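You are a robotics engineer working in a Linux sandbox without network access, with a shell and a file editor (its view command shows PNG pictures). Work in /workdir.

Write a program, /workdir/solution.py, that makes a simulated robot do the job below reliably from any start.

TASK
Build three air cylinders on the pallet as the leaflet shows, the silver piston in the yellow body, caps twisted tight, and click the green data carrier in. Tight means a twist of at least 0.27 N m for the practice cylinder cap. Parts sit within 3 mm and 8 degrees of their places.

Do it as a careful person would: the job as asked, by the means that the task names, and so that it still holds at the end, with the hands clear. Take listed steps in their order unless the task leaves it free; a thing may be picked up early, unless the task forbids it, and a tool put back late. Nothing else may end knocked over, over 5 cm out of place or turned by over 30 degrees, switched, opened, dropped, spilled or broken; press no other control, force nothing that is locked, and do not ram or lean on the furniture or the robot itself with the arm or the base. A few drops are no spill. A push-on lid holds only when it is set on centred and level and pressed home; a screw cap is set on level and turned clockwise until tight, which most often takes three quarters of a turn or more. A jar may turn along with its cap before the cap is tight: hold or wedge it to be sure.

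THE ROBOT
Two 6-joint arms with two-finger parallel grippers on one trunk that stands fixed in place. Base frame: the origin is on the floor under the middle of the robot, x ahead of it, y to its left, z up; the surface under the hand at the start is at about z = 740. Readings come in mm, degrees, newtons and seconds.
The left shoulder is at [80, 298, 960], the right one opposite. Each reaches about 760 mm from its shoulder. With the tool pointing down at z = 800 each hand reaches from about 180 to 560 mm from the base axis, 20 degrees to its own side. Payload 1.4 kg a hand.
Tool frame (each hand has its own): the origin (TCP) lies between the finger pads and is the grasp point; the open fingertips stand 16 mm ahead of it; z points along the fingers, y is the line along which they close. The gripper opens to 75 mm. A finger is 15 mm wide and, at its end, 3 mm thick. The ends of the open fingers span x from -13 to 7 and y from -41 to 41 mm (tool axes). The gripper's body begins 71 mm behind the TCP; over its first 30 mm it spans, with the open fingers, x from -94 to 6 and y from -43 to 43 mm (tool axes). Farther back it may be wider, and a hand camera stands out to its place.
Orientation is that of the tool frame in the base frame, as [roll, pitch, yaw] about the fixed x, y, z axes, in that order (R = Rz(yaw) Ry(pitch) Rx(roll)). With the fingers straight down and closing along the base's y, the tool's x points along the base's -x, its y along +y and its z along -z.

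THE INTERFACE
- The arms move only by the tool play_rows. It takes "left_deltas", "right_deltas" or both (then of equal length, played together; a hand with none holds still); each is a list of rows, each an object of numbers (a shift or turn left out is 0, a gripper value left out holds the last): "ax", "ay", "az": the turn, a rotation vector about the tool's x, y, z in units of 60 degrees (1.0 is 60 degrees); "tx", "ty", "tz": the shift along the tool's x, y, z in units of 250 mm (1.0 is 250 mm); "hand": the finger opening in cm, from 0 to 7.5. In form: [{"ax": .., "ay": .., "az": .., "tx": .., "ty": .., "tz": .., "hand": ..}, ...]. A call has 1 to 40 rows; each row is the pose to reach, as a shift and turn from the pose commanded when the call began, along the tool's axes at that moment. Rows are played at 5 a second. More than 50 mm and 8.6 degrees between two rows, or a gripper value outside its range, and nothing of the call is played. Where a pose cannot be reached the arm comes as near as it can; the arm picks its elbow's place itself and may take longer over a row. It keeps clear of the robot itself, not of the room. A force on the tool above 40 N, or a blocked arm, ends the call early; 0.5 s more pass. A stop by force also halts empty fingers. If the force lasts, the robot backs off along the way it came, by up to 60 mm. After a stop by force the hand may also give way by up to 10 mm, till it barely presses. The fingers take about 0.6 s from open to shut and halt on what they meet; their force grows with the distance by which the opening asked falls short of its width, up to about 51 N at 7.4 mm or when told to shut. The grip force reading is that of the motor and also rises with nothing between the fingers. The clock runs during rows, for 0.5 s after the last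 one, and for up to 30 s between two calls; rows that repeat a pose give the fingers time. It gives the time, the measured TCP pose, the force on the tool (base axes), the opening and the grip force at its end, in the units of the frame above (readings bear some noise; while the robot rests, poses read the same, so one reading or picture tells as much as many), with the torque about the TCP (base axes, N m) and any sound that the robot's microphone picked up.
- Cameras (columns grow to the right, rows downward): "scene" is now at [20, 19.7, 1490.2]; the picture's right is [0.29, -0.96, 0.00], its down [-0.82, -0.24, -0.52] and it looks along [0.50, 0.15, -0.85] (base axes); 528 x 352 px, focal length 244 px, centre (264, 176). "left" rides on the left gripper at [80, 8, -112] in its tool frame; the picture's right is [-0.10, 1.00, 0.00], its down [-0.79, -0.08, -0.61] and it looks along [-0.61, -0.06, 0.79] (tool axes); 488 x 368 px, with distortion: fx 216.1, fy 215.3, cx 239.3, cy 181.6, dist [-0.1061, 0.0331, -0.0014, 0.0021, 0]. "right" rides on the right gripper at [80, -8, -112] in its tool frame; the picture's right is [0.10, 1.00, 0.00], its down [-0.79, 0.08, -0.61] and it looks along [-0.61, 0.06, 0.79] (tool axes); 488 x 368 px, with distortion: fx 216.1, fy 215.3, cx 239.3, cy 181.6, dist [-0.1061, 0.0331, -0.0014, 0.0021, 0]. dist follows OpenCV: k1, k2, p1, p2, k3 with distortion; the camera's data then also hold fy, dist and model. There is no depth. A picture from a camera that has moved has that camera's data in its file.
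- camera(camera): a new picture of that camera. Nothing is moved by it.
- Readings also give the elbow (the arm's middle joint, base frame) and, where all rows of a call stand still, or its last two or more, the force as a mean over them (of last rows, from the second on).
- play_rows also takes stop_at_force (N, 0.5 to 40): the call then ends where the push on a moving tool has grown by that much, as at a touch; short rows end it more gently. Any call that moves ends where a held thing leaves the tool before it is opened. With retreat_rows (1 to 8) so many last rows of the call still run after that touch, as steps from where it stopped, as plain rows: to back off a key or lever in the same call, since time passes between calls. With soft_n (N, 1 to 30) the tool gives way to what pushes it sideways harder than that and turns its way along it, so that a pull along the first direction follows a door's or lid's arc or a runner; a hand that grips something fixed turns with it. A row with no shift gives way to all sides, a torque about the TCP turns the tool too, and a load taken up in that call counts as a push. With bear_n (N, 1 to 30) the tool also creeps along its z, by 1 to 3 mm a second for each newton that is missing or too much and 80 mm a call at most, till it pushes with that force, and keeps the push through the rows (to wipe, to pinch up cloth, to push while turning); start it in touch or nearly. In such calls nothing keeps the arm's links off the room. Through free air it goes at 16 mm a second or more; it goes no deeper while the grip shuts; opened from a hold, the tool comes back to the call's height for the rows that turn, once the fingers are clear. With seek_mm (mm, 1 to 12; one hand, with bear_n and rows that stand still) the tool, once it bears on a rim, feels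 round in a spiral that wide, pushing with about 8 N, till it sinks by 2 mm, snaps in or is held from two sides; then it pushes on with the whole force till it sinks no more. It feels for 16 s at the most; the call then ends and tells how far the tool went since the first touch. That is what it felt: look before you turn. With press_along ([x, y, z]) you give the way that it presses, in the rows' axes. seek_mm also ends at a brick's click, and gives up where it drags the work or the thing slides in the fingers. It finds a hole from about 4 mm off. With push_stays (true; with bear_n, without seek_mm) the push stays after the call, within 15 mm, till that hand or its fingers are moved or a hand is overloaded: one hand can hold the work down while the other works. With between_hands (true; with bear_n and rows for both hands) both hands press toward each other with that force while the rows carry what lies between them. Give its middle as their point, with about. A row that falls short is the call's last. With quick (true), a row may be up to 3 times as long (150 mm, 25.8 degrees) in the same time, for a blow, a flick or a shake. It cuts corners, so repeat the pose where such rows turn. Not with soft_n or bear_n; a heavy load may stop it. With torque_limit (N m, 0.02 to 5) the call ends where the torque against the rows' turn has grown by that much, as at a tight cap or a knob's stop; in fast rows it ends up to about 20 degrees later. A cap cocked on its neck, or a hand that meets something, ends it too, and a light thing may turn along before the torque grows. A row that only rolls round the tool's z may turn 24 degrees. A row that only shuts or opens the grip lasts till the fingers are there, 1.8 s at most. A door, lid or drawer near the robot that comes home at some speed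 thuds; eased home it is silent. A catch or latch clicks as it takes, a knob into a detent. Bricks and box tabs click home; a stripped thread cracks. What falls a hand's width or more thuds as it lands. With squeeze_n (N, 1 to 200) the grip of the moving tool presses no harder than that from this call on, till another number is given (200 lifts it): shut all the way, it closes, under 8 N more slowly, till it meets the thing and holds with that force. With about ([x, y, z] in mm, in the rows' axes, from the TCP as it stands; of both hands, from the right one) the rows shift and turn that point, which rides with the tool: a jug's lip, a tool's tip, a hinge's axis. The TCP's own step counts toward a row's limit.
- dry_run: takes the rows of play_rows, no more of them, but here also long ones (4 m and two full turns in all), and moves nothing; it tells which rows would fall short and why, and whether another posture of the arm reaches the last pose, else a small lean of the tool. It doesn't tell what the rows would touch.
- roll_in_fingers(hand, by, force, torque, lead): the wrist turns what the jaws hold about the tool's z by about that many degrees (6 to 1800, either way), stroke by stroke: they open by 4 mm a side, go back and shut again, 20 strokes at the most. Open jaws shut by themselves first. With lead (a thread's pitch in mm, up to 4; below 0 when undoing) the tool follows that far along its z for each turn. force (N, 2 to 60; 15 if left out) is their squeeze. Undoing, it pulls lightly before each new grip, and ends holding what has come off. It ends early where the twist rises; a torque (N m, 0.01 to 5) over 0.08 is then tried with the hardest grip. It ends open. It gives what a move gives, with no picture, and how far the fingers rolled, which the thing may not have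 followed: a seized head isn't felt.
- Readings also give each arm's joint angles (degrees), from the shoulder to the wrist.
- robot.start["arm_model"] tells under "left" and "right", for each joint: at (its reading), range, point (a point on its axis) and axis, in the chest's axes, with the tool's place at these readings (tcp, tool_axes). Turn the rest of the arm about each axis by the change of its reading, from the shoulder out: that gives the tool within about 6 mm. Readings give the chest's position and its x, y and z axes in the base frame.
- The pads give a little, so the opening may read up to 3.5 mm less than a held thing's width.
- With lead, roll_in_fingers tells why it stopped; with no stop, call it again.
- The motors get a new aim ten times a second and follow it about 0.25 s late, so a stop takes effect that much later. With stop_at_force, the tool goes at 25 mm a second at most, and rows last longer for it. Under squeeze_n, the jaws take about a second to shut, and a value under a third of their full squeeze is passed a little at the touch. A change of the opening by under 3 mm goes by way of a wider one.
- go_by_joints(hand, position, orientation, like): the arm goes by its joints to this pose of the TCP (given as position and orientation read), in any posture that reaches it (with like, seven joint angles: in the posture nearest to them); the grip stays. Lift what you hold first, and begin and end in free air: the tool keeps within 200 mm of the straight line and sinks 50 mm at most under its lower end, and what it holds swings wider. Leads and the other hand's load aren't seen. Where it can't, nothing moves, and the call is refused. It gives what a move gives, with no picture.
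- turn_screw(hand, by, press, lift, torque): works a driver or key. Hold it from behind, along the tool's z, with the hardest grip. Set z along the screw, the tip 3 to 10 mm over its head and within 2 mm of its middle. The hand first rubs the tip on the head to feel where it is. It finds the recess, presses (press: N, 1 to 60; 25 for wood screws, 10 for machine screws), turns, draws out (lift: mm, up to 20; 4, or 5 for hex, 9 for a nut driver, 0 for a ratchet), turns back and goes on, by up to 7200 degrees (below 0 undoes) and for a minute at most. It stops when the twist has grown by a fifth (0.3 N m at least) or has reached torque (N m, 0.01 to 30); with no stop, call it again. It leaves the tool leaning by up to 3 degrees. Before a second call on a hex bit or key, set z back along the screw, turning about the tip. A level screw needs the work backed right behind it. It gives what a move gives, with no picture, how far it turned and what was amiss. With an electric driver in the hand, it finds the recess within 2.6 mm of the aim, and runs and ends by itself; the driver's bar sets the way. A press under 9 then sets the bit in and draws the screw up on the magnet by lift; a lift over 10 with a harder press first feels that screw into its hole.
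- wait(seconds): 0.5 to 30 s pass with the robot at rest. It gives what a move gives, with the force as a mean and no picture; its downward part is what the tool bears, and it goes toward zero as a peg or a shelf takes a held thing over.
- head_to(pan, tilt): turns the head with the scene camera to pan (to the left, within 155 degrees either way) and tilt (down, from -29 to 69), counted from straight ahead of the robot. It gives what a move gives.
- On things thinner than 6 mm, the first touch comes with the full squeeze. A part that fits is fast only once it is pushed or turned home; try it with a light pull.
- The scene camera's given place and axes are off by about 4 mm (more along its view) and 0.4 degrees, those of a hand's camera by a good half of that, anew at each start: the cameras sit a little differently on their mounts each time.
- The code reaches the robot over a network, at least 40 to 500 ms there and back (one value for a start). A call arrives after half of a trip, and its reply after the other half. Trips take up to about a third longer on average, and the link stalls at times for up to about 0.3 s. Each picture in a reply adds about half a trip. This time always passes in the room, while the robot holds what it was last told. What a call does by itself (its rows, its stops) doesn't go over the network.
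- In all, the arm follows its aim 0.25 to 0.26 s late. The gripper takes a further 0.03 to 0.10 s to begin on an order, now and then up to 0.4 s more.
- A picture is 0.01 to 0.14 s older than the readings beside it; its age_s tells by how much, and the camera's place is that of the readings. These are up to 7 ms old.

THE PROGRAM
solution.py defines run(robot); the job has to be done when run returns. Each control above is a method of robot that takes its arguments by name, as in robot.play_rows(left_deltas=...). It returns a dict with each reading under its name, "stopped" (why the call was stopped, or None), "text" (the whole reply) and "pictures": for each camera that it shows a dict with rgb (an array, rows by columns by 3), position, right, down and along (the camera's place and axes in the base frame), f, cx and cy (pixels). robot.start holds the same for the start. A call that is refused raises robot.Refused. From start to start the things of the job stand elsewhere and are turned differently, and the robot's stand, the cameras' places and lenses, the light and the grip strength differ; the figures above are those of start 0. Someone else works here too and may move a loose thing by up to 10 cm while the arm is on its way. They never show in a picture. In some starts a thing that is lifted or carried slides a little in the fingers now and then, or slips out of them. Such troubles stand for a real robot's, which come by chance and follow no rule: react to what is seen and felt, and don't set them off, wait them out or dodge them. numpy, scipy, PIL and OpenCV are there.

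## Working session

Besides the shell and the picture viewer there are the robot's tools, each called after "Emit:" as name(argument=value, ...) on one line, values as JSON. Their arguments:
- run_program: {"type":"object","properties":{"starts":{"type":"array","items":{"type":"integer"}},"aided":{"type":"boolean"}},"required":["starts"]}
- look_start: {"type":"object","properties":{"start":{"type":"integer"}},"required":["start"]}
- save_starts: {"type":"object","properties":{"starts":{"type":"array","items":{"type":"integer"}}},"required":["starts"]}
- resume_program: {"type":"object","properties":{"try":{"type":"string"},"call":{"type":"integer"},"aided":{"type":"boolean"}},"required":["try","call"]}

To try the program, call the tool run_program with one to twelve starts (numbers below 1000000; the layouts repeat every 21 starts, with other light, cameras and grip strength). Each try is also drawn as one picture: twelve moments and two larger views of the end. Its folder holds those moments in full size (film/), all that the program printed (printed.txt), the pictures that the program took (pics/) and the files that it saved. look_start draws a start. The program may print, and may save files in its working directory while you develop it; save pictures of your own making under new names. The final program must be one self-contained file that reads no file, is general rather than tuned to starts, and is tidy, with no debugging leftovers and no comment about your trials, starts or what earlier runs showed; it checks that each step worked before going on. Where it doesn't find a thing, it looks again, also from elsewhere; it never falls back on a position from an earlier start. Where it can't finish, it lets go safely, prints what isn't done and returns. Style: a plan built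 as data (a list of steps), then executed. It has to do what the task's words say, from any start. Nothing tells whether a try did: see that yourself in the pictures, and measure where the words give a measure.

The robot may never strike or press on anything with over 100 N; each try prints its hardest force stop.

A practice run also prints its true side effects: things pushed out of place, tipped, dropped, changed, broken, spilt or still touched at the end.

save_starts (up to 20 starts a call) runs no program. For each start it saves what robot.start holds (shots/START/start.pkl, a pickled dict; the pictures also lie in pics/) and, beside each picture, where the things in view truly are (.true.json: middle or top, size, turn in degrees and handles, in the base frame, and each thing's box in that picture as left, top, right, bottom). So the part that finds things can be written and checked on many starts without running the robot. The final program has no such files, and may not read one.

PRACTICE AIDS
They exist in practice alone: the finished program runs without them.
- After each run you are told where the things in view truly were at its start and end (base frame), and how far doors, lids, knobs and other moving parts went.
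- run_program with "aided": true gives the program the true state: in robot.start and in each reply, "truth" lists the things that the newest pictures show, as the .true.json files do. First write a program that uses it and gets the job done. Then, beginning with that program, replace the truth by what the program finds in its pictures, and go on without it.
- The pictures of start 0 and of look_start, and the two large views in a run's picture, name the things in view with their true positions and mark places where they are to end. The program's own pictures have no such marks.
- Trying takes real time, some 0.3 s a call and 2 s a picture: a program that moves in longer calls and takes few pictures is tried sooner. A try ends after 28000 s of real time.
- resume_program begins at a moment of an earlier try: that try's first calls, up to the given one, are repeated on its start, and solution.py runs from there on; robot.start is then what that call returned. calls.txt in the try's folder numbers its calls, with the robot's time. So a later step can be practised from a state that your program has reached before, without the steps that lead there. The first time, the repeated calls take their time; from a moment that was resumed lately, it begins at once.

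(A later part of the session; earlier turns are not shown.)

```bash
cd /workdir; cat src/e_find.py src/f_world.py
```

```text
# ---------------------------------------------------------------- finding things

AREA = (270, 780), (-520, 740)
# Hue, its spread and the least saturation of the coloured parts.
HUES = {"red body": (0, 20, 0.42), "yellow body": (47, 22, 0.42), "carrier": (135, 40, 0.27), "cap": (213, 25, 0.42)}
LYING = [np.array([np.cos(yaw), np.sin(yaw), 0]) for yaw in np.arange(0, 360, 15) * DEG]


def outline(view, thing, points=None):
    """A mask of the pixels that a thing, or a convex set of its points, covers."""
    place, axes, _ = view.relative(thing)
    points = (thing.shape.hull if points is None else points) @ axes.T + place
    points = (points[:, None] + (points - points[:, None]) * np.linspace(0, 0.5, 6)[:, None, None, None]).reshape(-1, 3)
    points = points[(points[:, 2] > 10) & (norm(points[:, :2]) < 2 * points[:, 2])]
    mask = np.zeros(view.hidden.shape, np.uint8)
    if len(points):
        cv2.fillConvexPoly(mask, cv2.convexHull(np.int32(view.pixels(points) * 16)), 1, shift=4)
    return mask


def widened(mask, pixels):
    return cv2.dilate(mask, cv2.getStructuringElement(cv2.MORPH_ELLIPSE, (2 * pixels + 1,) * 2))


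def from_above(view, height, step, covered):
    """A grid of places on a level plane over the table, their pixels, and which of them show."""
    grid = np.stack(np.meshgrid(*(np.arange(*span, step) for span in AREA), [TABLE + height], indexing="ij"), -1)[:, :, 0]
    pixels = view.project(grid)
    return grid, pixels, sample(view.hidden + covered, pixels) < 0.1


def likely_poses(view, shape, covered, count=6, step=3.0):
    """Places and axes at which the level edges of a big thing agree best with the picture."""
    grid, pixels, shows = from_above(view, shape.lip, step, covered)
    image = cv2.GaussianBlur(sample(view.image, pixels), (0, 0), 0.8)
    slope = (np.gradient(image, axis=0) + 1j * np.gradient(image, axis=1)) * shows[..., None]
    fields = slope.mean(2) / (abs(slope.mean(2)) + 0.01), (slope ** 2).mean(2) / ((abs(slope) ** 2).mean(2) + 1e-4)
    size = 256, 512
    spectra = [np.fft.fft2(cv2.GaussianBlur(f.real, (0, 0), 0.7) + 1j * cv2.GaussianBlur(f.imag, (0, 0), 0.7), size)
               for f in fields]
    edges = shape.edges(1e4 * UP)
    edges = edges[abs(edges.points[:, 2] - shape.lip) < 3]
    signed, peaks = edges.colours.any(1), []
    for yaw in np.arange(0, 360, 3) * DEG:
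        points, normals = ((v[:, 0] + 1j * v[:, 1]) * np.exp(1j * yaw) for v in (edges.points, edges.sides))
        total = 0
        for spectrum, weights in zip(spectra, (normals * signed, normals ** 2 * ~signed)):
            pattern = np.zeros(size, complex)
            np.add.at(pattern, (np.rint(points.real / step).astype(int), np.rint(points.imag / step).astype(int)), weights)
            total = total + spectrum * np.fft.fft2(pattern).conj()
        merit = np.fft.ifft2(total).real[:grid.shape[0], :grid.shape[1]]
        peaks.append((merit.max(), grid.reshape(-1, 3)[merit.argmax()] - shape.lip * UP, yaw))
    poses = []
    for _, place, yaw in sorted(peaks, key=lambda peak: -peak[0]):
        if all(norm(place - other) > 15 or abs(wrap(yaw - turn)) > 10 * DEG for other, turn in poses):
            poses.append((place, yaw))
    return [(place, rot(UP * yaw)) for place, yaw in poses[:count]]


class Spotter:
    """Looks for parts in those pixels of a picture that nothing else accounts for."""
    STEP = 1.5

    def __init__(self, view, covered, busy):
        self.grid, self.pixels, self.shows = from_above(view, 12, self.STEP, covered)
        self.shows &= norm(self.grid - view.pose()[0]) < 430
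        self.hue, self.saturation, self.value = np.moveaxis(cv2.cvtColor(view.image, cv2.COLOR_RGB2HSV), -1, 0)
        light = np.log(view.image.mean(2) + 0.03)
        self.detail = sample(cv2.GaussianBlur(abs(light - cv2.GaussianBlur(light, (0, 0), 2)), (0, 0), 1), self.pixels)
        self.plain = self.shows & ~self.under(busy)
        self.grey = ~self.under(widened(np.uint8((self.saturation > 0.45) & (self.value > 0.2) | (view.hidden > 0)), 4))
        self.pale = self.grey & ~self.under(widened(np.uint8(light < -1.1), 4))
        light, weight = sample(light, self.pixels), np.float32(self.plain)
        around = cv2.GaussianBlur(light * weight, (0, 0), 25) / (cv2.GaussianBlur(weight, (0, 0), 25) + 1e-4)
        self.light = light - (cv2.medianBlur(np.uint8(np.clip(np.where(self.plain, light, around) * 150 + 160, 0, 255)), 41) - 160.0) / 150

    def under(self, mask):
        return sample(mask, self.pixels) > 0

    def account_for(self, mask):
        free = ~self.under(mask)
        self.shows, self.plain, self.grey = self.shows & free, self.plain & free, self.grey & free

    def mean(self, values, radius, where):
        disc = cv2.getStructuringElement(cv2.MORPH_ELLIPSE, (2 * int(radius / self.STEP) + 1,) * 2).astype(np.float32)
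        total, count = (cv2.filter2D(np.float32(v), -1, disc / disc.sum()) for v in (values * where, where))
        return total / (count + 0.15) * (count > 0.5)

    def merit(self, name):
        """A map that passes 1 where such a part may be."""
        if name in HUES:
            middle, spread, least = HUES[name]
            coloured = (abs((self.hue - middle + 180) % 360 - 180) < spread) & (self.saturation > least) & (self.value > 0.2)
            return self.mean(self.under(np.uint8(coloured)), SHAPES[name].radius, self.shows) / 0.35
        if name == "black piston":
            return self.mean(np.maximum(-self.light, 0), 11, self.plain) / 0.55
        if name == "white body":
            return self.mean(np.minimum(self.detail, 0.07) * self.grey, 24, self.shows) / 0.031
        detail, where = np.minimum(self.detail, 0.09), self.plain & self.pale
        return (self.mean(detail, 11, where) - 0.5 * self.mean(detail, 24, where)) / 0.023

    def spots(self, name):
        """The pixels at which such a part may be, with their merits and how shiny they are."""
        merit, where = cv2.GaussianBlur(self.merit(name), (0, 0), 1.5), self.plain & self.pale
        shine = self.mean(self.light, 11, where) / self.mean(self.detail, 11, where).clip(0.01) + 2.4
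        while merit.max() > 1:
            at = np.unravel_index(merit.argmax(), merit.shape)
            if self.shows[at]:
                yield self.pixels[at], merit[at], shine[at]
            merit[norm(self.grid - self.grid[at]) < 2 * SHAPES[name].radius + 8] = 0


def coil_merits(view, middle):
    """How well the wires in the picture agree with a spring that stands, or lies in each of the ways LYING."""
    light = np.log(view.image.mean(2) + 0.03)
    down, right = np.gradient(light - cv2.GaussianBlur(light, (0, 0), 2.5))
    size = np.hypot(right, down) + 1e-6
    grain = cv2.GaussianBlur(np.stack([(right ** 2 - down ** 2) / size, 2 * right * down / size, size], -1), (0, 0), 1.2)
    eye, sight, _ = view.pose()
    coils = Edges.join([ring(z * UP, 9.2, 20, 1, EITHER) for z in np.linspace(-9, 9, 7)])
    shifts = np.mgrid[-4:5:2, -4:5:2].reshape(2, -1, 1).transpose(1, 2, 0) * view.focal / norm(middle - eye)
    merits = []
    for axis in [UP] + LYING:
        pixels, _, normals = coils.in_picture(view, (middle - eye) @ sight, sight.T @ turn_between(UP, axis))
        values, (x, y) = sample(grain, pixels + shifts), normals.T
        merits.append(((values[..., 0] * (x * x - y * y) + values[..., 1] * 2 * x * y) / (values[..., 2] + 0.02)).mean(1).max())
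    return np.array(merits)


# ---------------------------------------------------------------- what is where

GREY_PARTS = "spring", "silver piston"


class World:
    """The robot's arms and all that it has seen."""

    def __init__(self, robot):
        self.robot, self.belief = robot, Belief()
        self.belief.put("scene", np.zeros(6), np.r_[4, 4, 4, [0.4 * DEG] * 3])
        self.arms = [Arm(robot, self.belief, name) for name in ("left", "right")]
        self.fixtures = [Thing(self.belief, name) for name in ("leaflet", "pallet", "piston board", "shell board")]
        self.pallet, self.parts = self.fixtures[1], []
        for arm in self.arms:
            view, fingers = View(robot.start["pictures"][arm.name], self.belief, arm), Fingers(arm)
            view.hidden[:] = 0
            fit = match(view, fingers)
            if fit and fit.quality > 0.4:
                adopt(view, fingers, fit)

    @property
    def things(self):
        return [thing for thing in self.fixtures + self.parts if thing.known]

    def loose(self, *names):
        """The parts of some kinds that are neither held nor in their places, the surest first."""
        parts = [part for part in self.parts if part.known and not part.holder and part.seat is None]
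        parts = [part for part in parts if part.name in names or not names]
        return sorted(parts, key=lambda part: (not part.handled, -part.sightings))

    def cover(self, view, things, margin):
        return sum((widened(outline(view, thing), margin) for thing in things), np.zeros(view.hidden.shape, np.uint8))

    # -- things that are known

    def track(self, view, thing, quality=0.42):
        """Fits a thing where it is believed to be, and tells whether it is there."""
        fit = match(view, thing, self.things)
        there = bool(fit and fit.quality > quality and fit.surprise < 25)
        if there:
            adopt(view, thing, fit)
        return there

    def track_held(self, view, part):
        """Follows a part that may have slid in the fingers."""
        if not self.track(view, part, 0.5):
            before = self.belief.cov.copy()
            self.belief.loosen(part, [2.5, 0.2, 4, 0, 6 * DEG, 0])
            if not self.track(view, part, 0.55):
                self.belief.cov = before

    def track_plates(self, view):
        for plate in self.fixtures[1:]:
            if plate.known and (view.arm is None or norm(view.relative(plate)[0]) < 520):
                fit = match(view, plate, self.things)
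                if fit and fit.count > 40 and fit.quality > 0.5 + 10 / fit.count and fit.surprise < 30:
                    adopt(view, plate, fit)
                elif fit and fit.count > 70 and view.arm:
                    self.find_fixture(view, plate)

    def look(self, arm):
        """A new picture from a hand's camera, which first shows where the hand is."""
        picture = self.robot.camera(camera=arm.name)["pictures"][arm.name]
        arm.take_camera(picture)
        view = View(picture, self.belief, arm)
        if arm.held:
            self.track_held(view, arm.held)
        self.track_plates(view)
        return view

    # -- things that are not

    def find_fixture(self, view, thing):
        """Searches the whole picture for a big thing; it stays as it was unless the find is clear."""
        others = [other for other in self.things if other is not thing and (other.seat is None or thing is not self.pallet)]
        trial, fits, doubt = self.spare(thing.name), [], 4 if isinstance(thing.shape, Plate) else 16
        for place, axes in likely_poses(view, thing.shape, self.cover(view, others, 2)):
            trial.put(place, axes, [doubt, doubt, 0, 0, 0, 2 * DEG])
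            fit = match(view, trial, others)
            if fit and fit.count > 90:
                fits.append((fit.quality * fit.count ** 0.25, place, axes, fit))
        trial.known = False
        fits.sort(key=lambda entry: -entry[0])
        if fits and fits[0][3].quality > 0.55:
            merit, place, axes, fit = fits[0]
            if not any(entry[0] > 0.92 * merit and entry[2][:, 0] @ axes[:, 0] < 0.5 for entry in fits):
                thing.put(place, axes, [40, 40, 0.05, 0, 0, 20 * DEG])
                adopt(view, thing, fit)
                for part in self.parts:
                    if part.known and part.seat is not None and not part.holder and thing is self.pallet:
                        part.put(*self.on_pallet(part.seat), [1.5, 1.5, 0.3, 0, 0, 0])

    def on_pallet(self, seat):
        place, axes = self.pallet.pose()
        return place + axes @ seat, axes

    def spare(self, name):
        """A fresh thing, in the room of a forgotten one if there is any."""
        part = next((part for part in self.parts if not part.known), None)
        if part is None:
            self.parts.append(Thing(self.belief, name))
            return self.parts[-1]
        part.__init__(self.belief, name)
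        return part

    def support(self, place, name):
        """The height on which a part rests at a place, and the doubt about it."""
        for plate in self.fixtures[1:]:
            origin, axes = plate.pose()
            spot = ((place - origin) @ axes)[:2]
            if plate.known and (abs(spot) < plate.shape.half).all():
                if name == "cap" and any(norm(spot - peg) < 20 for peg in plate.shape.pegs):
                    return TABLE + PEG_TOP - 4, 0.5
                if any(norm(spot - pocket[:2]) < pocket[2] - SHAPES[name].radius + 10 for pocket in plate.shape.pockets):
                    return TABLE + plate.shape.top - 3.5, 2.0
                return TABLE + plate.shape.top, 0.5
        return TABLE, 0.05

    def rest(self, part, view, pixel, axis):
        """Puts a part where a pixel of its middle shows it, resting with its axis in a given direction."""
        eye, ray = view.pose()[0], view.ray(pixel)
        axes = turn_between(UP, axis) if axis[2] > -0.9 else np.diag([1.0, -1, -1])
        middle = axis * part.shape.top / 2
        height = middle[2] - (part.shape.hull @ axes[2]).min()

        def place_on(level):
            return eye + ray * (level + height - eye[2]) / ray[2]
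        for guess in (22, 11, 0):
            level, doubt = self.support(place_on(TABLE + guess), part.name)
            if abs(level - TABLE - guess) < 7:
                break
        part.put(place_on(level) - middle, axes, [4, 4, doubt, 0, 0, 8 * DEG * norm(axis[:2])])

    def settle(self, part, view, pixel, things):
        """Finds out where and how a part rests that shows at a pixel; tells how well it fits."""
        def tried(axis):
            self.rest(part, view, pixel, axis)
            fit = match(view, part, others)
            if fit is None:
                return 0, pixel, axis
            place, axes, _ = view.relative(part)
            middle = place + fit.twist[:3] + rot(fit.twist[3:]) @ axes[:, 2] * part.shape.top / 2
            return fit.quality * (1 - 0.004 * fit.surprise), view.pixels(middle) if fit.quality > 0.45 else pixel, axis

        others = [thing for thing in things if thing.sightings > 2 or thing.handled or thing in self.fixtures]
        best = tried(([UP] + LYING)[np.argmax(part.coils)] if part.name == "spring" else UP)
        if best[0] < 0.55 and part.name != "spring" and norm(view.relative(part)[0]) < 240:
            droop = UP * (-0.26 if "piston" in part.name else 0)
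            other = max((tried(unit(axis + droop)) for axis in LYING[::2]), key=lambda entry: entry[0])
            best = other if other[0] > best[0] + 0.15 else best
        self.rest(part, view, *best[1:])
        return best[0]

    def busy(self, view):
        """The pixels in which the plates have edges of their own."""
        mask = np.zeros(view.hidden.shape, np.uint8)
        for plate in self.fixtures[1:]:
            if plate.known:
                shape = plate.shape
                face = np.array([(x * (shape.half[0] - 16), y * (shape.half[1] - 16), shape.top) for x in (-1, 1) for y in (-1, 1)])
                mask |= widened(outline(view, plate), 3) & ~outline(view, plate, face)
                marks = [ring(np.array([x, y, shape.top]), r + 3, 16, 1, GREY).points for x, y, r in shape.pockets]
                marks += [np.vstack([ring(np.r_[peg, z], PEG_RADIUS + 5, 12, 1, GREY).points for z in (shape.top, PEG_TOP)])
                          for peg in shape.pegs]
                if shape.label:
                    marks.append(np.array([(x, y, shape.top) for x in shape.label[:2] for y in shape.label[2:]]))
                for points in marks:
                    mask |= widened(outline(view, plate, points), 3)
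        return mask

    def sight(self, view, name, pixel, merit, shine, unseen):
        """Takes in that a part may show at a pixel. Returns the part, new or one of the unseen, if it fits."""
        trial = self.spare(name)
        self.rest(trial, view, pixel, UP)
        weight = (250 / norm(trial.middle() - view.pose()[0])) ** 2
        kin = [part for part in unseen if part.name in (GREY_PARTS if name == "spring" else (name,))
               and norm(part.middle() - trial.middle()) < 10 + 0.8 * part.shape.radius]
        part = kin[0] if kin else trial
        if name == "spring":
            trial.shine = part.shine + weight * np.clip(shine, -1.5, 1.5)
            trial.coils = part.coils + weight * coil_merits(view, trial.middle())
            trial.name = GREY_PARTS[int(trial.shine > 0)]
        quality = self.settle(trial, view, pixel, [thing for thing in self.things if thing is not part])
        trial.known = False
        if quality < (0.35 if name in HUES else 0.45 if name == "spring" else 0.55):
            return None
        part.name, part.shine, part.coils = trial.name, trial.shine, trial.coils
        part.sightings += 1.5 * weight * min(merit, 2) * quality ** 2
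        part.put(*trial.pose(), self.belief.spread(trial.local_pose()[2]))
        return part

    def observe(self, view):
        """Brings what is known of the loose things in line with a picture; returns the parts seen in it."""
        for thing in self.fixtures[1 if view.arm else 0:]:
            if not thing.known:
                self.find_fixture(view, thing)
        if view.arm is None:
            return []
        taken = [thing for thing in self.things if thing.holder or thing.seat is not None or thing.name == "leaflet"]
        spotter, unseen, seen = Spotter(view, self.cover(view, taken, 5), self.busy(view)), self.loose(), []
        for name in (*HUES, "black piston", "white body", "spring"):
            for spot in spotter.spots(name):
                part = self.sight(view, name, *spot, unseen)
                if part:
                    seen.append(part)
                    unseen = [other for other in unseen if other is not part]
                    spotter.account_for(widened(outline(view, part), 5))
        blind = view.hidden + self.cover(view, taken + seen, 0)
        for part in unseen:
            mask, weight = outline(view, part), (250 / norm(part.middle() - view.pose()[0])) ** 2
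            if mask.any() and weight > 0.4 and blind[mask > 0].mean() < 0.1:
                part.sightings = min(part.sightings, 2) - 1.5 * weight
                part.known = part.sightings > 0
        return seen
```

```bash
cd /workdir; cat src/g_ways.py src/h_skills.py
```

```text
# ---------------------------------------------------------------- ways to hold a part

TIP = np.array([0.0, 0.0, 17.0])
TILTS = np.arange(-10, 46, 5) * DEG
OFFSETS = np.arange(-90, 91, 15) * DEG
TILT_RANGE = -30 * DEG, 45 * DEG
RIGHTS_ITSELF = 28 * DEG


def hand_points(opening):
    """Points on the fingers, the gripper's body and the camera, and the room that each wants."""
    sections = [(17, -6, 6, 3), (7, -13, 8, 3.5), (-5, -20, 9, 4), (-22, -32, 10, 9.5), (-40, -45, 11, 15), (-66, -62, 12, 22)]
    fingers = [(x, side * (opening / 2 + y), z) for z, back, front, thickness in sections
               for x in np.linspace(back, front, 4) for y in (0, thickness) for side in (1, -1)]
    blocks = [(x, y, z) for x, z, half in [(x, -71, 46) for x in range(-94, 13, 15)] + [(-94, -101, 46), (-94, -150, 50)]
              + [(45, -100, 37), (70, -100, 37), (97, -99, 37), (111, -117, 37)] for y in np.linspace(-half, half, 7)]
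    return np.array(fingers + blocks), np.r_[np.zeros(len(fingers)), np.full(len(blocks), 7.0)]


def opening_for(part):
    return min(part.shape.width + 22, 72)


def stands(axes):
    return lean_of(axes[:, 2]) < 40 * DEG


def tip_for(shape, place, axes, tool):
    """Where the fingertips go to hold a part, standing or lying, when the tool has the given axes."""
    axis, along = axes[:, 2], tool[:, 2]
    middle = place + axis * shape.hold
    if stands(axes):
        return middle + 4 * (along - axis * (along @ axis))
    height = middle[2] - place[2] - (shape.hull @ axes[2]).min()
    return middle + along * min((height - 3.5 - 6 * norm(along[:2])) / -along[2], 7)


def upright_tilt(axis):
    """The tilt of the hand at which a part stands upright whose axis is given in the tool's axes."""
    return np.arctan2(-axis[0], -axis[2])


@dataclass
class Way:
    """How a hand comes to a part, and how awkward that is."""
    cost: float
    arm: Arm
    yaw: float
    tilt: float

    @property
    def axes(self):
        return tool_axes(self.yaw, self.tilt)


def cheapest(ways):
    return min((way for way in ways if way and way.cost < np.inf), key=lambda way: way.cost, default=None)


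def best_way(arm, part, tip_at, tilt, yaws, obstacles):
    """The best of some yaws for a hand whose tips are to be at tip_at(axes); None if none will do."""
    points, wanted = hand_points(opening_for(part))
    frames = np.array([tool_axes(yaw, tilt) for yaw in yaws])
    origins = np.array([tip_at(axes) - axes @ TIP for axes in frames])
    points = points @ frames.transpose(0, 2, 1) + origins[:, None]
    near = [thing for thing in obstacles if isinstance(thing.shape, Leaflet) or norm(thing.pose()[0] - origins[0]) < 320]
    room = (np.min([points[..., 2] - TABLE] + [thing.gap(points) for thing in near], axis=0) - wanted).min(1)
    costs = (abs(wrap(yaws - arm.heading(origins[0]))) / (40 * DEG) + np.maximum(10 - room, 0) / 2
             + 0.3 * ((tilt - 8 * DEG) / (12 * DEG)) ** 2)
    for best in [k for k in np.argsort(costs) if room[k] > 2][:4]:
        q, reached = arm.solve(origins[best], frames[best])
        if reached and arm.strain(q) < np.inf:
            q, reached = arm.joints_for(origins[best], frames[best], q)
            if reached and arm.strain(q) < np.inf:
                return Way(costs[best] + arm.strain(q), arm, yaws[best], tilt)
    return None


@dataclass
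class Seat:
    """The place for a part's foot, in the axes of its host. The opening's rim lies above it, and the
    part is let go of when its foot is depth under the rim."""
    host: Thing
    spot: np.ndarray
    rim: float
    depth: float

    def place(self, above=0.0):
        place, axes = self.host.pose()
        return place + axes @ self.spot + above * UP


class Planner:
    """Chooses arms, yaws and tilts that reach and keep clear of what the world holds."""

    def __init__(self, world):
        self.world = world

    def obstacles(self, *but):
        return [thing for thing in self.world.things if thing not in but and not thing.holder
                and (thing.sightings > 0.7 or thing.handled or thing in self.world.fixtures)]

    def taking(self, arm, part, tilt):
        place, axes = part.pose()
        yaws = arm.heading(place) + OFFSETS if stands(axes) else np.arctan2(axes[1, 2], axes[0, 2]) + np.array([0, np.pi])
        return best_way(arm, part, lambda tool: tip_for(part.shape, place, axes, tool), tilt, yaws, self.obstacles(part))

    def putting(self, arm, part, tilt, seat):
        place = seat.place(seat.rim - seat.depth)
        return best_way(arm, part, lambda tool: tip_for(part.shape, place, np.eye(3), tool), tilt,
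                        arm.heading(place) + OFFSETS, self.obstacles(part, seat.host))

    def setting_down(self, arm, part, tilt):
        """A free spot on the table between the arms, and the way to it."""
        spots = np.mgrid[290:426:15, -180:181:20, TABLE:TABLE + 1].reshape(3, -1).T
        obstacles = self.obstacles(part)
        room = np.min([thing.gap(spots + 3 * UP) for thing in obstacles], axis=0) - part.shape.radius
        wish = (320, 120 * arm.side) if tilt < -15 * DEG else (360, 0)
        costs = np.maximum(55 - room, 0) * 5 + norm(spots[:, :2] - wish)
        for best in [k for k in np.argsort(costs) if room[k] > 20][:25]:
            way = best_way(arm, part, lambda tool: spots[best] + 8 * UP, tilt, arm.heading(spots[best]) + OFFSETS[4:-4], obstacles)
            if way:
                return spots[best], way
        raise Trouble("there is no free spot on the table")

    def toward(self, part, seat):
        """The way to take a part so that it can go straight to its seat, or else be stood up or handed on."""
        arms, axes = self.world.arms, part.pose()[1]
        if stands(axes):
            ways = [way for arm in arms for tilt in TILTS if (way := self.taking(arm, part, tilt))]
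            through = [Way(way.cost + onward.cost, way.arm, way.yaw, way.tilt) for way in ways
                       if (onward := self.putting(way.arm, part, way.tilt, seat))]
            best = cheapest(through) or cheapest(ways)
        else:
            ways = [way for arm in arms for tilt in np.arange(-30, 46, 5) * DEG if (way := self.taking(arm, part, tilt))]
            best = cheapest(way for way in ways if self.rights(part, way.axes.T @ axes[:, 2])) or cheapest(ways)
        if best is None:
            raise Trouble(f"no hand can take the {part.name}")
        return best

    @staticmethod
    def rights(part, axis):
        """Whether a part held with this axis can be set down so that it comes to stand."""
        tilts = [upright_tilt(axis * sign) for sign in ((1, -1) if part.name == "spring" else (1,))]
        return any(abs(tilt - np.clip(tilt, *TILT_RANGE)) < RIGHTS_ITSELF for tilt in tilts)


# ---------------------------------------------------------------- looking about, taking and putting

CLEAR = TABLE + 68
CRUISE = TABLE + 90
GENTLE, FIRM = 30, 200
# Radius, height and tilt of the poses from which a hand surveys the table.
LOOKOUTS = (350, 915, -12 * DEG), (510, 880, 18 * DEG)


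class Hands:
    """What the two hands can do with single parts."""

    def __init__(self, world):
        self.world, self.planner = world, Planner(world)

    # -- getting about

    @staticmethod
    def lowest(arm, place, axes):
        """The height of the lowest point of a hand and its load at a pose."""
        points = hand_points(arm.width)[0]
        if arm.held:
            foot, frame, _ = arm.held.local_pose()
            points = np.vstack([points, arm.held.shape.hull @ frame.T + foot])
        return place[2] + (points @ axes[2]).min()

    def raised(self, arm, place, axes, level):
        """A place that lies higher, and a little nearer to the shoulder, if the hand is under a level there."""
        rise = max(level - self.lowest(arm, place, axes), 0)
        return place + rise * UP - 0.3 * rise * unit((place - arm.points[0]) * [1, 1, 0])

    def rise(self, arm):
        place, axes = arm.true_pose(arm.q)
        if self.lowest(arm, place, axes) < CLEAR - 5:
            arm.shift((CLEAR - self.lowest(arm, place, axes)) * UP)
            place, axes = arm.true_pose(arm.q)
        if self.lowest(arm, place, axes) < CRUISE - 10:
            arm.go(self.raised(arm, place, axes, CRUISE), axes)

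    def park(self, arm):
        if not arm.parked:
            self.rise(arm)
            arm.swing(arm.solve(np.array([230, 480 * arm.side, 960.0]), tool_axes(40 * DEG * arm.side, 0))[0])
            arm.parked = True

    def travel(self, arm, place, axes, opening=None):
        """Takes a hand over everything to a pose in the clear; the other hand makes way."""
        self.park(self.other(arm))
        here, frame = arm.true_pose(arm.q)
        if norm(here - place) > 40 or norm(turn_of(axes @ frame.T)) > 35 * DEG or self.lowest(arm, here, frame) < CLEAR - 8:
            self.rise(arm)
            arm.swing(arm.joints_for(self.raised(arm, place, axes, CRUISE), axes)[0], opening)
        arm.go(place, axes, opening)

    def other(self, arm):
        return next(other for other in self.world.arms if other is not arm)

    def recover(self):
        """After a trouble: gets the hands clear, and finds out whether they still hold their parts."""
        for arm in self.world.arms:
            try:
                if arm.held:
                    arm.grip(0, GENTLE)
                    if arm.width < 4:
                        self.forget(arm.held)
                if not arm.held and arm.width < 70:
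                    arm.grip(min(arm.width + 14, 75))
                self.rise(arm)
            except Trouble as trouble:
                print("While getting clear,", trouble)
            if arm.adrift:
                arm.jump(arm.q + arm.pulling(0))

    @staticmethod
    def forget(part):
        part.hand_to(None)
        part.known = False

    # -- looking

    def search(self, found, near=None):
        """Looks over the table, beginning near a place, until something is found."""
        lookouts = []
        for arm in self.world.arms:
            for (radius, height, tilt), sense in zip(LOOKOUTS, (1, -1)):
                for heading in np.array([35, 12, -12, -35]) * DEG * sense * arm.side:
                    out = np.array([np.cos(heading), np.sin(heading), 0])
                    place = arm.points[0] * [1, 1, 0] + radius * out + height * UP
                    lookouts.append((arm, place, tool_axes(heading, tilt), place + 70 * out))
        if near is not None:
            lookouts.sort(key=lambda lookout: norm((lookout[3] - near)[:2]) + 60 * lookout[0].parked)
        for arm, place, axes, _ in lookouts:
            if found():
                break
            self.travel(arm, place, axes, None if arm.held else 75)
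            self.world.observe(self.world.look(arm))
        return found()

    def survey(self):
        """Looks at the whole table, with the head and then with the hands."""
        for arm in self.world.arms:
            self.park(arm)
        self.world.robot.head_to(pan=8, tilt=60)
        view = View(self.world.robot.camera(camera="scene")["pictures"]["scene"], self.world.belief)
        self.world.observe(view)
        self.search(lambda: False)

    def see(self, arm, thing):
        """Takes a picture in which a thing has to show where it is believed."""
        if not self.world.track(self.world.look(arm), thing):
            raise Trouble(f"the {thing.name} is not where it was")

    def find_pallet(self):
        pallet = self.world.pallet
        near, pallet.known = pallet.pose()[0] if pallet.known else None, False
        if not self.search(lambda: pallet.known, near):
            self.survey()
        if not pallet.known:
            raise Trouble("the pallet is nowhere to be seen")

    def find(self, name, near):
        """The likeliest loose part of a kind. Springs and silver pistons look alike from afar."""
        world = self.world
        if not self.search(lambda: any(part.sightings > 0.6 or part.handled for part in world.loose(name)), near):
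            if name in GREY_PARTS and not world.loose(name):
                doubtful = [part for part in world.loose(*GREY_PARTS) if not part.handled]
                if doubtful:
                    part = max(doubtful, key=lambda part: part.shine if name == GREY_PARTS[1] else -part.shine)
                    part.name, part.shine = name, 0.0
        if not world.loose(name):
            raise Trouble(f"no {name} is to be seen")
        return world.loose(name)[0]

    # -- taking

    def hover(self, part, way):
        tip = tip_for(part.shape, *part.pose(), way.axes)
        place = tip - way.axes @ TIP + 40 * UP
        self.travel(way.arm, place + max(CLEAR - self.lowest(way.arm, place, way.axes), 0) * UP, way.axes, 75)

    def fetch(self, name, seat):
        """Finds a part, makes sure of it from close by, and takes it."""
        world, near = self.world, None
        for _ in range(10):
            part = self.find(name, near)
            way, near = self.planner.toward(part, seat), part.middle()
            self.hover(part, way)
            view = world.look(way.arm)
            if part not in world.observe(view) and not (part.handled and part.known and world.track(view, part)):
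                part.known = False
            elif part.name == name and norm(part.middle() - near) < 15:
                better = self.planner.toward(part, seat)
                if better.arm is way.arm:
                    world.track(view, part)
                    self.hover(part, better)
                    self.take(part, better)
                    return part
        raise Trouble(f"no {name} could be taken")

    def come_down(self, arm, part, tool, tip_at, opening):
        """Brings the open fingers down round a part, till their tips are at tip_at()."""
        def overlap():
            place, axes = part.pose()
            return place[2] + (part.shape.hull @ axes[2]).max() - tip_at()[2]
        arm.go(tip_at() + (overlap() + 9) * UP - tool @ TIP, tool, opening, step=15)
        self.see(arm, part)
        aside = tool[:, 1] * (tool[:, 1] @ arm.dip(TIP)[1]) * overlap() / 2
        arm.sink(TIP, arm.trim(TIP, tip_at() + aside, overlap() + 7, 1.2, 3)[1])
        self.world.track(self.world.look(arm), part)
        arm.trim(TIP, tip_at(), 0, 0.8, 0.7)

    def close_on(self, arm, part, squeeze):
        """Grips a part, which comes to sit midway between the fingers."""
        arm.grip(0, squeeze)
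        if not part.shape.width - 3.5 < arm.width < part.shape.width + 3:
            if part.name in GREY_PARTS and 5 < arm.width < 22:
                part.shine, part.name = (-99, GREY_PARTS[0]) if arm.width > 14 else (99, GREY_PARTS[1])
            raise Trouble(f"the fingers shut to {arm.width:.0f} mm, which is not the part's width")
        part.hand_to(arm)
        foot, axes, slopes = part.local_pose()
        middle, belief = axes[:, 2] * (part.shape.hold + 4), self.world.belief
        belief.loosen(part, [0.5, 2, 0.3, 2 * DEG, 1 * DEG, 3 * DEG * (not stands(part.pose()[1]))])
        belief.learn(np.vstack([carried(slopes, middle)[1], np.cross(axes[:, 2], [0, 1, 0]) @ slopes[3:]]),
                     -np.array([foot[1] + middle[1], axes[1, 2]]), np.diag([0.2, 0.5 * DEG]) ** 2)

    def take(self, part, way, squeeze=GENTLE):
        arm = way.arm
        self.come_down(arm, part, way.axes, lambda: tip_for(part.shape, *part.pose(), way.axes), opening_for(part))
        self.close_on(arm, part, squeeze)
        arm.shift(max(CLEAR - self.lowest(arm, *arm.true_pose()), 30) * UP)
        self.world.look(arm)

    # -- putting

    def let_go(self, arm):
        part = arm.held
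        arm.follow([arm.q])
        part.hand_to(None)
        arm.grip(min(arm.width + 13, 75))
        arm.shift(max(CLEAR - self.lowest(arm, *arm.true_pose()), 25) * UP)

    def set_aside(self, part):
        """Sets a held part on a free spot: upright if the hand can tilt so far, else lying along the arm."""
        arm, (foot, axes, _) = part.holder, part.local_pose()
        if part.name == "spring" and abs(upright_tilt(-axes[:, 2])) < abs(upright_tilt(axes[:, 2])):
            foot, axes = foot + axes[:, 2] * part.shape.top, axes @ np.diag([1.0, -1, -1])
            part.put(foot, axes, [0.5, 0.2, 0.5, 0.01, 0.03, 0.01])
        tilt = upright_tilt(axes[:, 2])
        upright = self.planner.rights(part, axes[:, 2]) or "cylinder" in part.name
        tilt = np.clip(tilt if upright else tilt - np.sign(tilt) * 90 * DEG, *TILT_RANGE)
        spot, way = self.planner.setting_down(arm, part, tilt)
        hull = (part.shape.hull @ axes.T + foot) @ way.axes.T
        place = spot - np.r_[hull.mean(0)[:2], hull[:, 2].min()]
        self.travel(arm, place + (CLEAR - TABLE) * UP, way.axes)
        self.world.observe(self.world.look(arm))
        if min(thing.gap(spot + 3 * UP) for thing in self.planner.obstacles(part)) < part.shape.radius + 8:
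            raise Trouble("the spot is not free any more")
        arm.go(place + 8 * UP, way.axes, step=12)
        self.world.look(arm)
        arm.sink(foot, self.lowest_of(part) - TABLE + 2.5, load=np.zeros(6))
        middle, axis = part.middle(), UP if upright else part.pose()[1][:, 2]
        self.let_go(arm)
        place = middle - axis * part.shape.top / 2
        part.put(np.r_[place[:2], TABLE] if upright else place, turn_between(UP, axis), [3, 3, 0.1, 0, 0, 0])
        part.coils, part.sightings = 0.0, 2.0

    @staticmethod
    def lowest_of(part):
        place, axes = part.pose()
        return place[2] + (part.shape.hull @ axes[2]).min()

    @staticmethod
    def over(part, target, yaw):
        """The tool's pose at which a held part stands upright with its foot at a target."""
        foot, axes, _ = part.local_pose()
        tool = tool_axes(yaw, 0)
        tool = turn_between(tool @ axes[:, 2], UP) @ tool
        return target - tool @ foot, tool

    def lead_in(self, part, seat, way):
        """Brings a held part over its seat and lowers its foot into the opening."""
        arm, world = way.arm, self.world
        for _ in range(3):
            target = np.r_[seat.place()[:2], max(seat.place(seat.rim + 25)[2], CLEAR)]
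            self.travel(arm, *self.over(part, target, way.yaw))
            view = world.look(arm)
            if not world.track(view, seat.host):
                self.find_pallet()
            elif norm((seat.place() - target)[:2]) < 12:
                break
            way = self.planner.putting(arm, part, way.tilt, seat)
            if way is None:
                raise Trouble("the seat is out of this hand's reach")
        arm.go(*self.over(part, seat.place(seat.rim + 8), way.yaw), step=10)
        for attempt in range(5):
            self.see(arm, seat.host)
            before = arm.q
            miss, _ = arm.trim(part.local_pose()[0], seat.place(seat.rim - 0.5), 4.5, 0.5 + 0.1 * attempt, 1.8)
            if arm.q is before:
                break
        if miss > 1.5:
            raise Trouble(f"the {part.name} does not come over its seat")
        arm.sink(part.local_pose()[0], part.pose()[0][2] - seat.place(seat.rim - seat.depth)[2], load=np.zeros(6))
        if part.pose()[0][2] > seat.place(seat.rim - 0.4 * seat.depth)[2]:
            raise Trouble(f"the {part.name} catches on the rim")

    def check_seated(self, arm, part, seat):
        """Looks whether a part that was let go of sits right. If not, it counts as loose again."""
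        view, world = self.world.look(arm), self.world
        world.track(view, seat.host)
        part.put(seat.place(), np.eye(3), [1.0, 1.0, 2.0, 3 * DEG, 3 * DEG, 0])
        there = world.track(view, part)
        place, axes = part.pose()
        self.note = there, place - seat.place(), lean_of(axes[:, 2]) / DEG
        part.put(np.r_[place[:2], seat.place()[2]], np.eye(3), [0.7, 0.7, 0.2, 0, 0, 0])
```

```bash
cd /workdir; cat src/i_job.py dev/trace.py tools/build.py tools/off.py tools/ps.py
```

```text
# ---------------------------------------------------------------- the job

STATIONS = {"red": -75.0, "yellow": 0.0, "white": 75.0}
# For what goes into a body: the height of its seat, of the rim over that, and how deep it is led in.
INSIDE = {"black piston": (4, 23, 7), "silver piston": (4, 23, 7), "spring": (8, 22, 7.5), "cap": (23, 7, 4)}
TIGHT_READING = 0.58
FREE_TURN = 50 * DEG


class Job:
    """The steps that a plan is made of. Each checks its own result and raises Trouble if that is wrong."""

    def __init__(self, robot):
        self.world = World(robot)
        self.hands = Hands(self.world)
        self.bodies, self.tight = {}, set()

    def pocket(self, station):
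        return Seat(self.world.pallet, np.array([STATIONS[station], 14.3, 22]), 6, 7)

    def bring(self, name, seat):
        """Gets a part into a hand that reaches its seat, by way of the table if need be, and leads it in."""
        hands = self.hands
        for _ in range(4):
            part = next((arm.held for arm in self.world.arms if arm.held), None) or hands.fetch(name, seat)
            tilt = upright_tilt(part.local_pose()[1][:, 2])
            way = part.name == name and -20 * DEG < tilt < 52 * DEG and hands.planner.putting(part.holder, part, tilt, seat)
            if way:
                hands.lead_in(part, seat, way)
                return part
            hands.set_aside(part)
        raise Trouble(f"the {name} does not get within reach of its seat")

    def insert(self, name, seat):
        part = self.bring(name, seat)
        arm = part.holder
        self.hands.let_go(arm)
        self.hands.check_seated(arm, part, seat)
        return part

    def look_around(self):
        self.hands.survey()
        if not self.world.pallet.known:
            self.hands.find_pallet()

    def set_body(self, station):
        seat = self.pocket(station)
        self.bodies[station] = self.insert(f"{station} body", seat)
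        self.bodies[station].seat = seat.spot

    def put_inside(self, name, station):
        body, (height, rim, depth) = self.bodies[station], INSIDE[name]
        self.hands.forget(self.insert(name, Seat(body, height * UP, rim, depth)))
        if name == "cap":
            body.name = f"{station} cylinder"

    def click_carrier(self):
        seat = Seat(self.world.pallet, np.array([0, -38.3, 22]), 6, 2.5)
        carrier = self.bring("carrier", seat)
        arm = carrier.holder
        arm.grip(0, FIRM)
        for force in (5, 9, 13, 17, 21):
            if "snap" in str(arm.press(carrier.local_pose()[0], force).get("heard")):
                break
        else:
            raise Trouble("the carrier does not click")
        self.hands.let_go(arm)
        self.hands.check_seated(arm, carrier, seat)
        carrier.seat = seat.spot

    # -- tightening takes both hands, since a body turns in its pocket before its cap is tight

    def meeting(self, arm):
        """Where an arm offers a cylinder to the other hand: its foot, its lean and the two hands' yaws."""
        helper, place = self.hands.other(arm), np.array([370, 60 * arm.side, 855.0])
        own, others = (unit((place - one.points[0]) * [1, 1, 0]) for one in (arm, helper))
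        lean = turn_between(UP, unit(UP + 0.29 * others - 0.2 * own))
        return place, lean, helper.heading(place) - 90 * DEG * arm.side, helper.heading(place)

    def hand_over(self, arm, cylinder):
        """The other hand takes hold of a cylinder's body from the side, and this one lets go."""
        hands, helper = self.hands, self.hands.other(arm)
        place, lean, yaw, helper_yaw = self.meeting(arm)
        origin, axes = hands.over(cylinder, np.zeros(3), yaw)
        hands.travel(arm, place + lean @ origin, lean @ axes)
        self.world.look(arm)

        def beside(back):
            foot, frame = cylinder.pose()
            tool = turn_between(lean[:, 2], frame[:, 2]) @ lean @ tool_axes(helper_yaw, 90 * DEG)
            return foot + 9 * frame[:, 2] + (6 - back) * tool[:, 2] - tool @ TIP, tool
        helper.swing(helper.joints_for(*beside(70))[0], 75)
        for back in (45, 32, 0):
            hands.see(helper, cylinder)
            helper.go(*beside(back), step=8)
        self.world.track(self.world.look(helper), cylinder)
        origin, tool = beside(0)
        helper.trim(TIP, origin + tool @ TIP, 0, 2.0, 1.5)
        hands.close_on(helper, cylinder, FIRM)
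        arm.grip(72)
        arm.shift(cylinder.pose()[1][:, 2] * 30)

    def from_above(self, arm, cylinder, height, yaw, tilt):
        """Closes a hand on the cylinder that the other hand holds, with its tips at a height on it."""
        def tool():
            lean = self.meeting(arm)[1]
            return turn_between(lean[:, 2], cylinder.pose()[1][:, 2]) @ lean @ tool_axes(yaw, tilt)

        def tip_at(above=0.0):
            foot, frame = cylinder.pose()
            return tip_for(replace(cylinder.shape, hold=height + above), foot, frame, tool())
        arm.go(tip_at(50 - height) - tool() @ TIP, tool(), 72)
        self.hands.see(arm, cylinder)
        arm.go(tip_at(42 - height) - tool() @ TIP, tool(), step=8)
        self.hands.see(arm, cylinder)
        arm.go(tip_at() - tool() @ TIP, tool(), step=5)
        for _ in range(2):
            self.world.track(self.world.look(arm), cylinder)
            arm.trim(TIP, tip_at(), 0, 1.0, 0.5)
        arm.grip(0 if tilt else 39, FIRM)

    def twist(self, arm, cylinder):
        """Turns the gripped cap clockwise. Returns how far it went freely, and whether it then stopped hard."""
        (place, axes), (origin, tool), free, angle = cylinder.pose(), arm.true_pose(arm.q), 0.0, 0.0
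        for goal in np.r_[15, 35, 55:115:7] * DEG:
            path = [arm.q]
            for angle in np.linspace(angle, goal, int((goal - angle) / (7.5 * DEG)) + 2)[1:]:
                turn = rot(-axes[:, 2] * angle)
                path.append(arm.joints_for(place + turn @ (origin - place), turn @ tool, path[-1])[0])
            arm.follow(path[1:], load=np.r_[-3 * axes[:, 2], 0, 0, 0])
            torque = arm.moment @ axes[:, 2]
            self.trace.append((round(angle / DEG), round(torque, 2)))
            if torque > TIGHT_READING:
                return free, True
            free = angle if torque < 0.35 else free
        return free, False

    def tighten(self, station):
        hands, cylinder, seat = self.hands, self.bodies[station], self.pocket(station)
        way = hands.planner.toward(cylinder, seat)
        arm, helper = way.arm, hands.other(way.arm)
        hands.hover(cylinder, way)
        hands.see(arm, cylinder)
        hands.take(cylinder, way, FIRM)
        self.hand_over(arm, cylinder)
        yaw, turned_freely, height = self.meeting(arm)[2], 0.0, 31.8
        for _ in range(5):
            self.from_above(arm, cylinder, height, yaw + 55 * DEG, 0)
            self.trace = []
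            free, hard = self.twist(arm, cylinder)
            turned_freely += free
            arm.follow([arm.q])
            arm.grip(72)
            arm.shift(cylinder.pose()[1][:, 2] * 18)
            if hard and turned_freely >= FREE_TURN:
                break
            height += 0.8 if hard else -0.5
        else:
            raise Trouble("the cap does not come tight")
        self.from_above(arm, cylinder, cylinder.shape.hold, yaw, way.tilt)
        hands.close_on(arm, cylinder, FIRM)
        helper.grip(75)
        helper.shift(-helper.true_pose()[1][:, 2] * 65, step=15)
        self.insert(cylinder.name, seat).seat = seat.spot


PLAN = [
    ("look_around",),
    ("set_body", "red"), ("set_body", "yellow"), ("set_body", "white"),
    ("put_inside", "black piston", "red"), ("put_inside", "silver piston", "yellow"), ("put_inside", "black piston", "white"),
    ("put_inside", "spring", "red"), ("put_inside", "spring", "yellow"), ("put_inside", "spring", "white"),
    ("put_inside", "cap", "red"), ("put_inside", "cap", "yellow"), ("put_inside", "cap", "white"),
    ("tighten", "red"), ("tighten", "yellow"), ("tighten", "white"),
    ("click_carrier",),
]


def run(robot):
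    job = Job(robot)
    for action, *details in PLAN:
        for _ in range(4):
            try:
                getattr(job, action)(*details)
                break
            except Trouble as trouble:
                print(action, *details, "-", trouble)
                job.hands.recover()
        else:
            return
    for arm in job.world.arms:
        job.hands.park(arm)
import pickle, time, traceback, functools, sys
np.set_printoptions(precision=1,suppress=True,linewidth=220)
NM={'practice pallet':'pallet','cylinder shell board':'shell board','piston and spring board':'piston board','practice cylinder cap':'cap','data carrier':'carrier','practice spring':'spring'}
def short(n): return NM.get(n,n.replace('practice ','').replace('cylinder ',''))
class Logged:
    def __init__(s,robot):
        s.r=robot; s.start=robot.start; s.Refused=robot.Refused; s.log=[('start',{},robot.start)]; s.truth=[]
    def __getattr__(s,name):
        def call(**kw):
            try: r=getattr(s.r,name)(**kw)
            except s.Refused as e:
                s.log.append((name,kw,('refused',str(e)))); print('  #%d REFUSED'%len(s.log),e); raise
            s.log.append((name,kw,r))
            if name=='camera': s.truth=r.get('truth',[])
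            if r.get('heard'): print('  #%d heard'%(len(s.log)-1),r['heard'])
            return r
        return call
G={}
def say(*a): print('  #%d'%(len(G['L'].log)-1),*a)
def true_of(th):
    T=G['L'].truth; n=th.name.replace('cylinder','body'); c=[t for t in T if short(t['name'])==n]
    if not c: return 'no truth'
    m=th.pose()[0]+th.pose()[1][:,2]*(15 if 'cyl' in th.name else th.shape.top/2); t=min(c,key=lambda t:norm(t['centre']-m))
    return 'true %s z%s tilt %s yaw %s est-true %s'%(t['centre'][:2],t['foot_top_z'],t['tilt'],t['yaw'],m-t['centre'])
def wrapm(cls,name,before=None,after=None):
    f=getattr(cls,name)
    @functools.wraps(f)
    def g(*a,**k):
        if before: before(*a,**k)
        r=f(*a,**k)
        if after: after(r,*a,**k)
        return r
    setattr(cls,name,g)
def W_(w): return '%s yaw%+.0f tilt%.0f c%.1f'%(w.arm.name[0],wrap(w.yaw)/DEG,w.tilt/DEG,w.cost)
_match=match
def match(view,thing,others=()):
    G['fit']=f=_match(view,thing,others); return f
def fit_(): f=G['fit']; return 'none' if f is None else 'q%.2f n%d s%.0f %s'%(f.quality,f.count,f.surprise,f.twist[:3])
def tr_(r,w,v,th,*a):
    G.setdefault('q',[]).append((len(G['L'].log)-1,th.name,bool(th.holder),r,fit_()))
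    if not r: say('NOT tracked',th.name,'held' if th.holder else '',fit_(),true_of(th) if hasattr(th.shape,'hold') else '')
wrapm(World,'track',after=tr_)
wrapm(World,'find_fixture',after=lambda r,w,v,th:say('find_fixture',th.name,th.known,th.pose()[0]) if th.name!='leaflet' else 0)
wrapm(Hands,'take',lambda h,p,w,*a:say('take',p.name,p.middle(),W_(w),'lean %.0f'%(lean_of(p.pose()[1][:,2])/DEG)),lambda r,h,p,w,*a:say('  held',p.local_pose()[0],'w',w.arm.width,fit_(),true_of(p)))
wrapm(Hands,'set_aside',after=lambda r,h,p:say('set aside',p.name,p.middle()))
wrapm(Hands,'lead_in',lambda h,p,s,w:say('lead_in',W_(w)),lambda r,h,p,s,w:say('  foot',p.pose()[0]-s.place()))
wrapm(Hands,'check_seated',after=lambda r,h,a,p,s:say('  seated',h.note,fit_(),true_of(p)))
wrapm(Hands,'survey',after=lambda r,h:say('survey',[(p.name,tuple(p.middle()[:2].round().astype(int).tolist()),round(float(p.sightings),1))+(() if stands(p.pose()[1]) else ('LYING',)) for p in h.world.loose()]))
wrapm(Job,'hand_over',after=lambda r,j,a,c:say('handed over',c.local_pose()[0],c.holder.width))
wrapm(Job,'from_above',after=lambda r,j,a,c,*k:say('from above',(a.at(TIP)-c.pose()[0])@c.pose()[1],a.width,true_of(c)))
wrapm(Job,'twist',after=lambda r,j,a,c:say('twist',[(a,float(b)) for a,b in j.trace],r[1]))
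for n in {s[0] for s in PLAN}: wrapm(Job,n,lambda j,*a,n=n:print('#%d'%(len(G['L'].log)-1),n,*a,'cpu %.0f'%time.process_time()))
_run=run
def run(robot):
    G['L']=L=Logged(robot); t=time.process_time()
    try: _run(L)
    except Exception: print(traceback.format_exc())
    finally:
        pickle.dump(L.log,open('log.pkl','wb')); pickle.dump(G.get('q'),open('q.pkl','wb')); print('calls',len(L.log),'pictures',sum(l[0]=='camera' for l in L.log),'cpu',round(time.process_time()-t))
import sys,glob
src=''.join(open(f).read() for f in sorted(glob.glob('/workdir/src/*.py')))
for extra in sys.argv[1:]:
    src+='\n'+open('/workdir/dev/'+extra+'.py').read()
open('/workdir/solution.py','w').write(src)
compile(src,'solution.py','exec')
import sys,pickle,glob,time
sys.path.insert(0,'/workdir/tools')
from rep import *
for f in sorted(glob.glob('/workdir/src/[e-z]_*.py')): exec(compile(open(f).read(),f,'exec'))
class Replay:
    Refused=RuntimeError
    def __init__(s,path): s.L=pickle.load(open(path+'/log.pkl','rb')); s.start=s.L[0][2]; s.i=0
    def __getattr__(s,name):
        def call(**kw):
            s.i+=1; n,k,r=s.L[s.i]; assert n==name,(n,name,s.i); return r
        return call
def truth_of(L):
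    T={}
    for n,k,r in L:
        for t in r.get('truth',[]): T[short(t['name']),tuple(t['centre'])]=dict(t,name=short(t['name']).replace('air leaflet','leaflet'))
    return list(T.values())
def survey_views(path,B,arms,rb):
    park=lambda a:a.solve(np.array([230,a.side*480,960.]),tool_axes(a.side*40*DEG,0))[0]
    for a in arms.values(): a.jump(park(a))
    rb.head_to(); yield View(rb.camera()['pictures']['scene'],B)
    for h,hs in (('left',(35,12,-12,-35)),('right',(35,12,-12))):
        a=arms[h]
        for r,t,order in ((400,-5,hs),(530,18,hs[::-1])) if '025_' in path else ((350,-12,hs),(470,4,[x+12 for x in hs[::-1]] if h=='left' else (-24,0,24))):
            for hd in order:
                p=np.r_[a.points[0,:2]+r*np.array([np.cos(hd*DEG),np.sin(hd*DEG)]),880 if '025_' in path else 915]
                a.follow([a.solve(p,tool_axes(hd*DEG,t*DEG))[0]]); yield View(rb.camera()['pictures'][h],B,a)
        a.follow([park(a)])
def begin(path):
    rb=Replay(path); B=Belief(); arms={h:Arm(rb,B,h) for h in('left','right')}; B.put('scene',np.zeros(6),np.r_[4,4,4,[.4*DEG]*3])
    for h,a in arms.items():
        v=View(rb.start['pictures'][h],B,a); v.hidden*=0; F=Fingers(a); adopt(v,F,match(v,F))
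    return rb,B,arms,truth_of(rb.L)
RUNS=sorted(glob.glob('/workdir/runs/02[56]_*'))
def tput(th,t):
    c=np.array(t['centre'])
    if t['tilt']: ax=rot(UP*t['yaw']*DEG)@rot([np.pi/2,0,0]); c=c-ax[:,2]*10
    else: ax=rot(UP*t['yaw']*DEG); c[2]=t['foot_top_z'][0]
    if t['name']=='leaflet': c-=ax[:,1]*92
    th.put(c,ax,[.4,.4,.05,0,0,.4*DEG*isinstance(th.shape,Plate)]); th.t=t
def true_views(path):
    rb,B,arms,T=begin(path); things=[]
    for t in T:
        if t['name'] in SHAPES: th=Thing(B,t['name'],SHAPES[t['name']]); tput(th,t); things.append(th)
    for i,v in enumerate(survey_views(path,B,arms,rb)):
        for th in things:
            if isinstance(th.shape,Plate):
                f=match(v,th,things)
                if f and f.count>50 and f.quality>.45 and f.surprise<25: adopt(v,th,f)
        yield i,v,things
def snaps(sel=None):
    S=sum((pickle.load(open('/workdir/tmp/snap%d.pkl'%h,'rb')) for h in (0,1)),[]); last=None
    for s in S:
        if sel and s['path'][-2:] not in sel: continue
        if s['path']!=last: last=s['path']; rb=Replay(last); w=World(rb); T=truth_of(rb.L); w.spare('spring')
        w.belief.mean,w.belief.cov=s['mean'].copy(),s['cov'].copy(); a=[a for a in w.arms if a.name==s['arm']][0]; a.q,a.aim,a.slack=s['q'],s['aim'],s['slack']
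        w.parts=[]; w.belief.place={k:v for k,v in w.belief.place.items() if v.stop<=len(s['mean'])}
        for f,(k,ax) in zip(w.fixtures,s['fix']): f.known,f.axes=k,ax
        off=np.mean([(f.pose()[0]-[t for t in T if t['name']==f.name][0]['centre'])*[1,1,0] for f in w.fixtures[1:] if f.known],axis=0)
        yield s,w,View(rb.L[s['call']][2]['pictures'][a.name],w.belief,a),[dict(t,centre=np.array(t['centre'])+off) for t in T]
def crop(v,p,h=20,k=2):
    return cv2.resize(cv2.getRectSubPix(v.rgb,(2*h,2*h),(float(p[0]),float(p[1])))[::-1,::-1],None,fx=k,fy=k,interpolation=cv2.INTER_CUBIC)
def sheet(tiles,n=16,name='tmp/a.png'):
    out=[]
    for im,txt in tiles:
        im=im.copy(); cv2.putText(im,txt,(1,9),0,.33,(255,0,0),1); out.append(im)
    out+=[0*out[0]]*(-len(out)%n)
    cv2.imwrite(name,np.vstack([np.hstack(out[i:i+n]) for i in range(0,len(out),n)])[...,::-1])
import sys; sys.path.insert(0,'/workdir/tools')
from sheet import *
L=pickle.load(open(sys.argv[1]+'/log.pkl','rb'))
P=[r['pictures'][k['camera']]['rgb'][::-1,::-1] for n,k,r in L if n=='camera' and k['camera']!='scene']
a,b=(int(v) for v in sys.argv[2].split(':')); m=int(sys.argv[3]) if len(sys.argv)>3 else 80
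idx=list(range(len(P)))[a:b]
sheet([P[i] for i in idx],8,'/workdir/tmp/a.png',scale=120/m,crop=(250-m,215-m,250+m,210+m),labels=idx)
```

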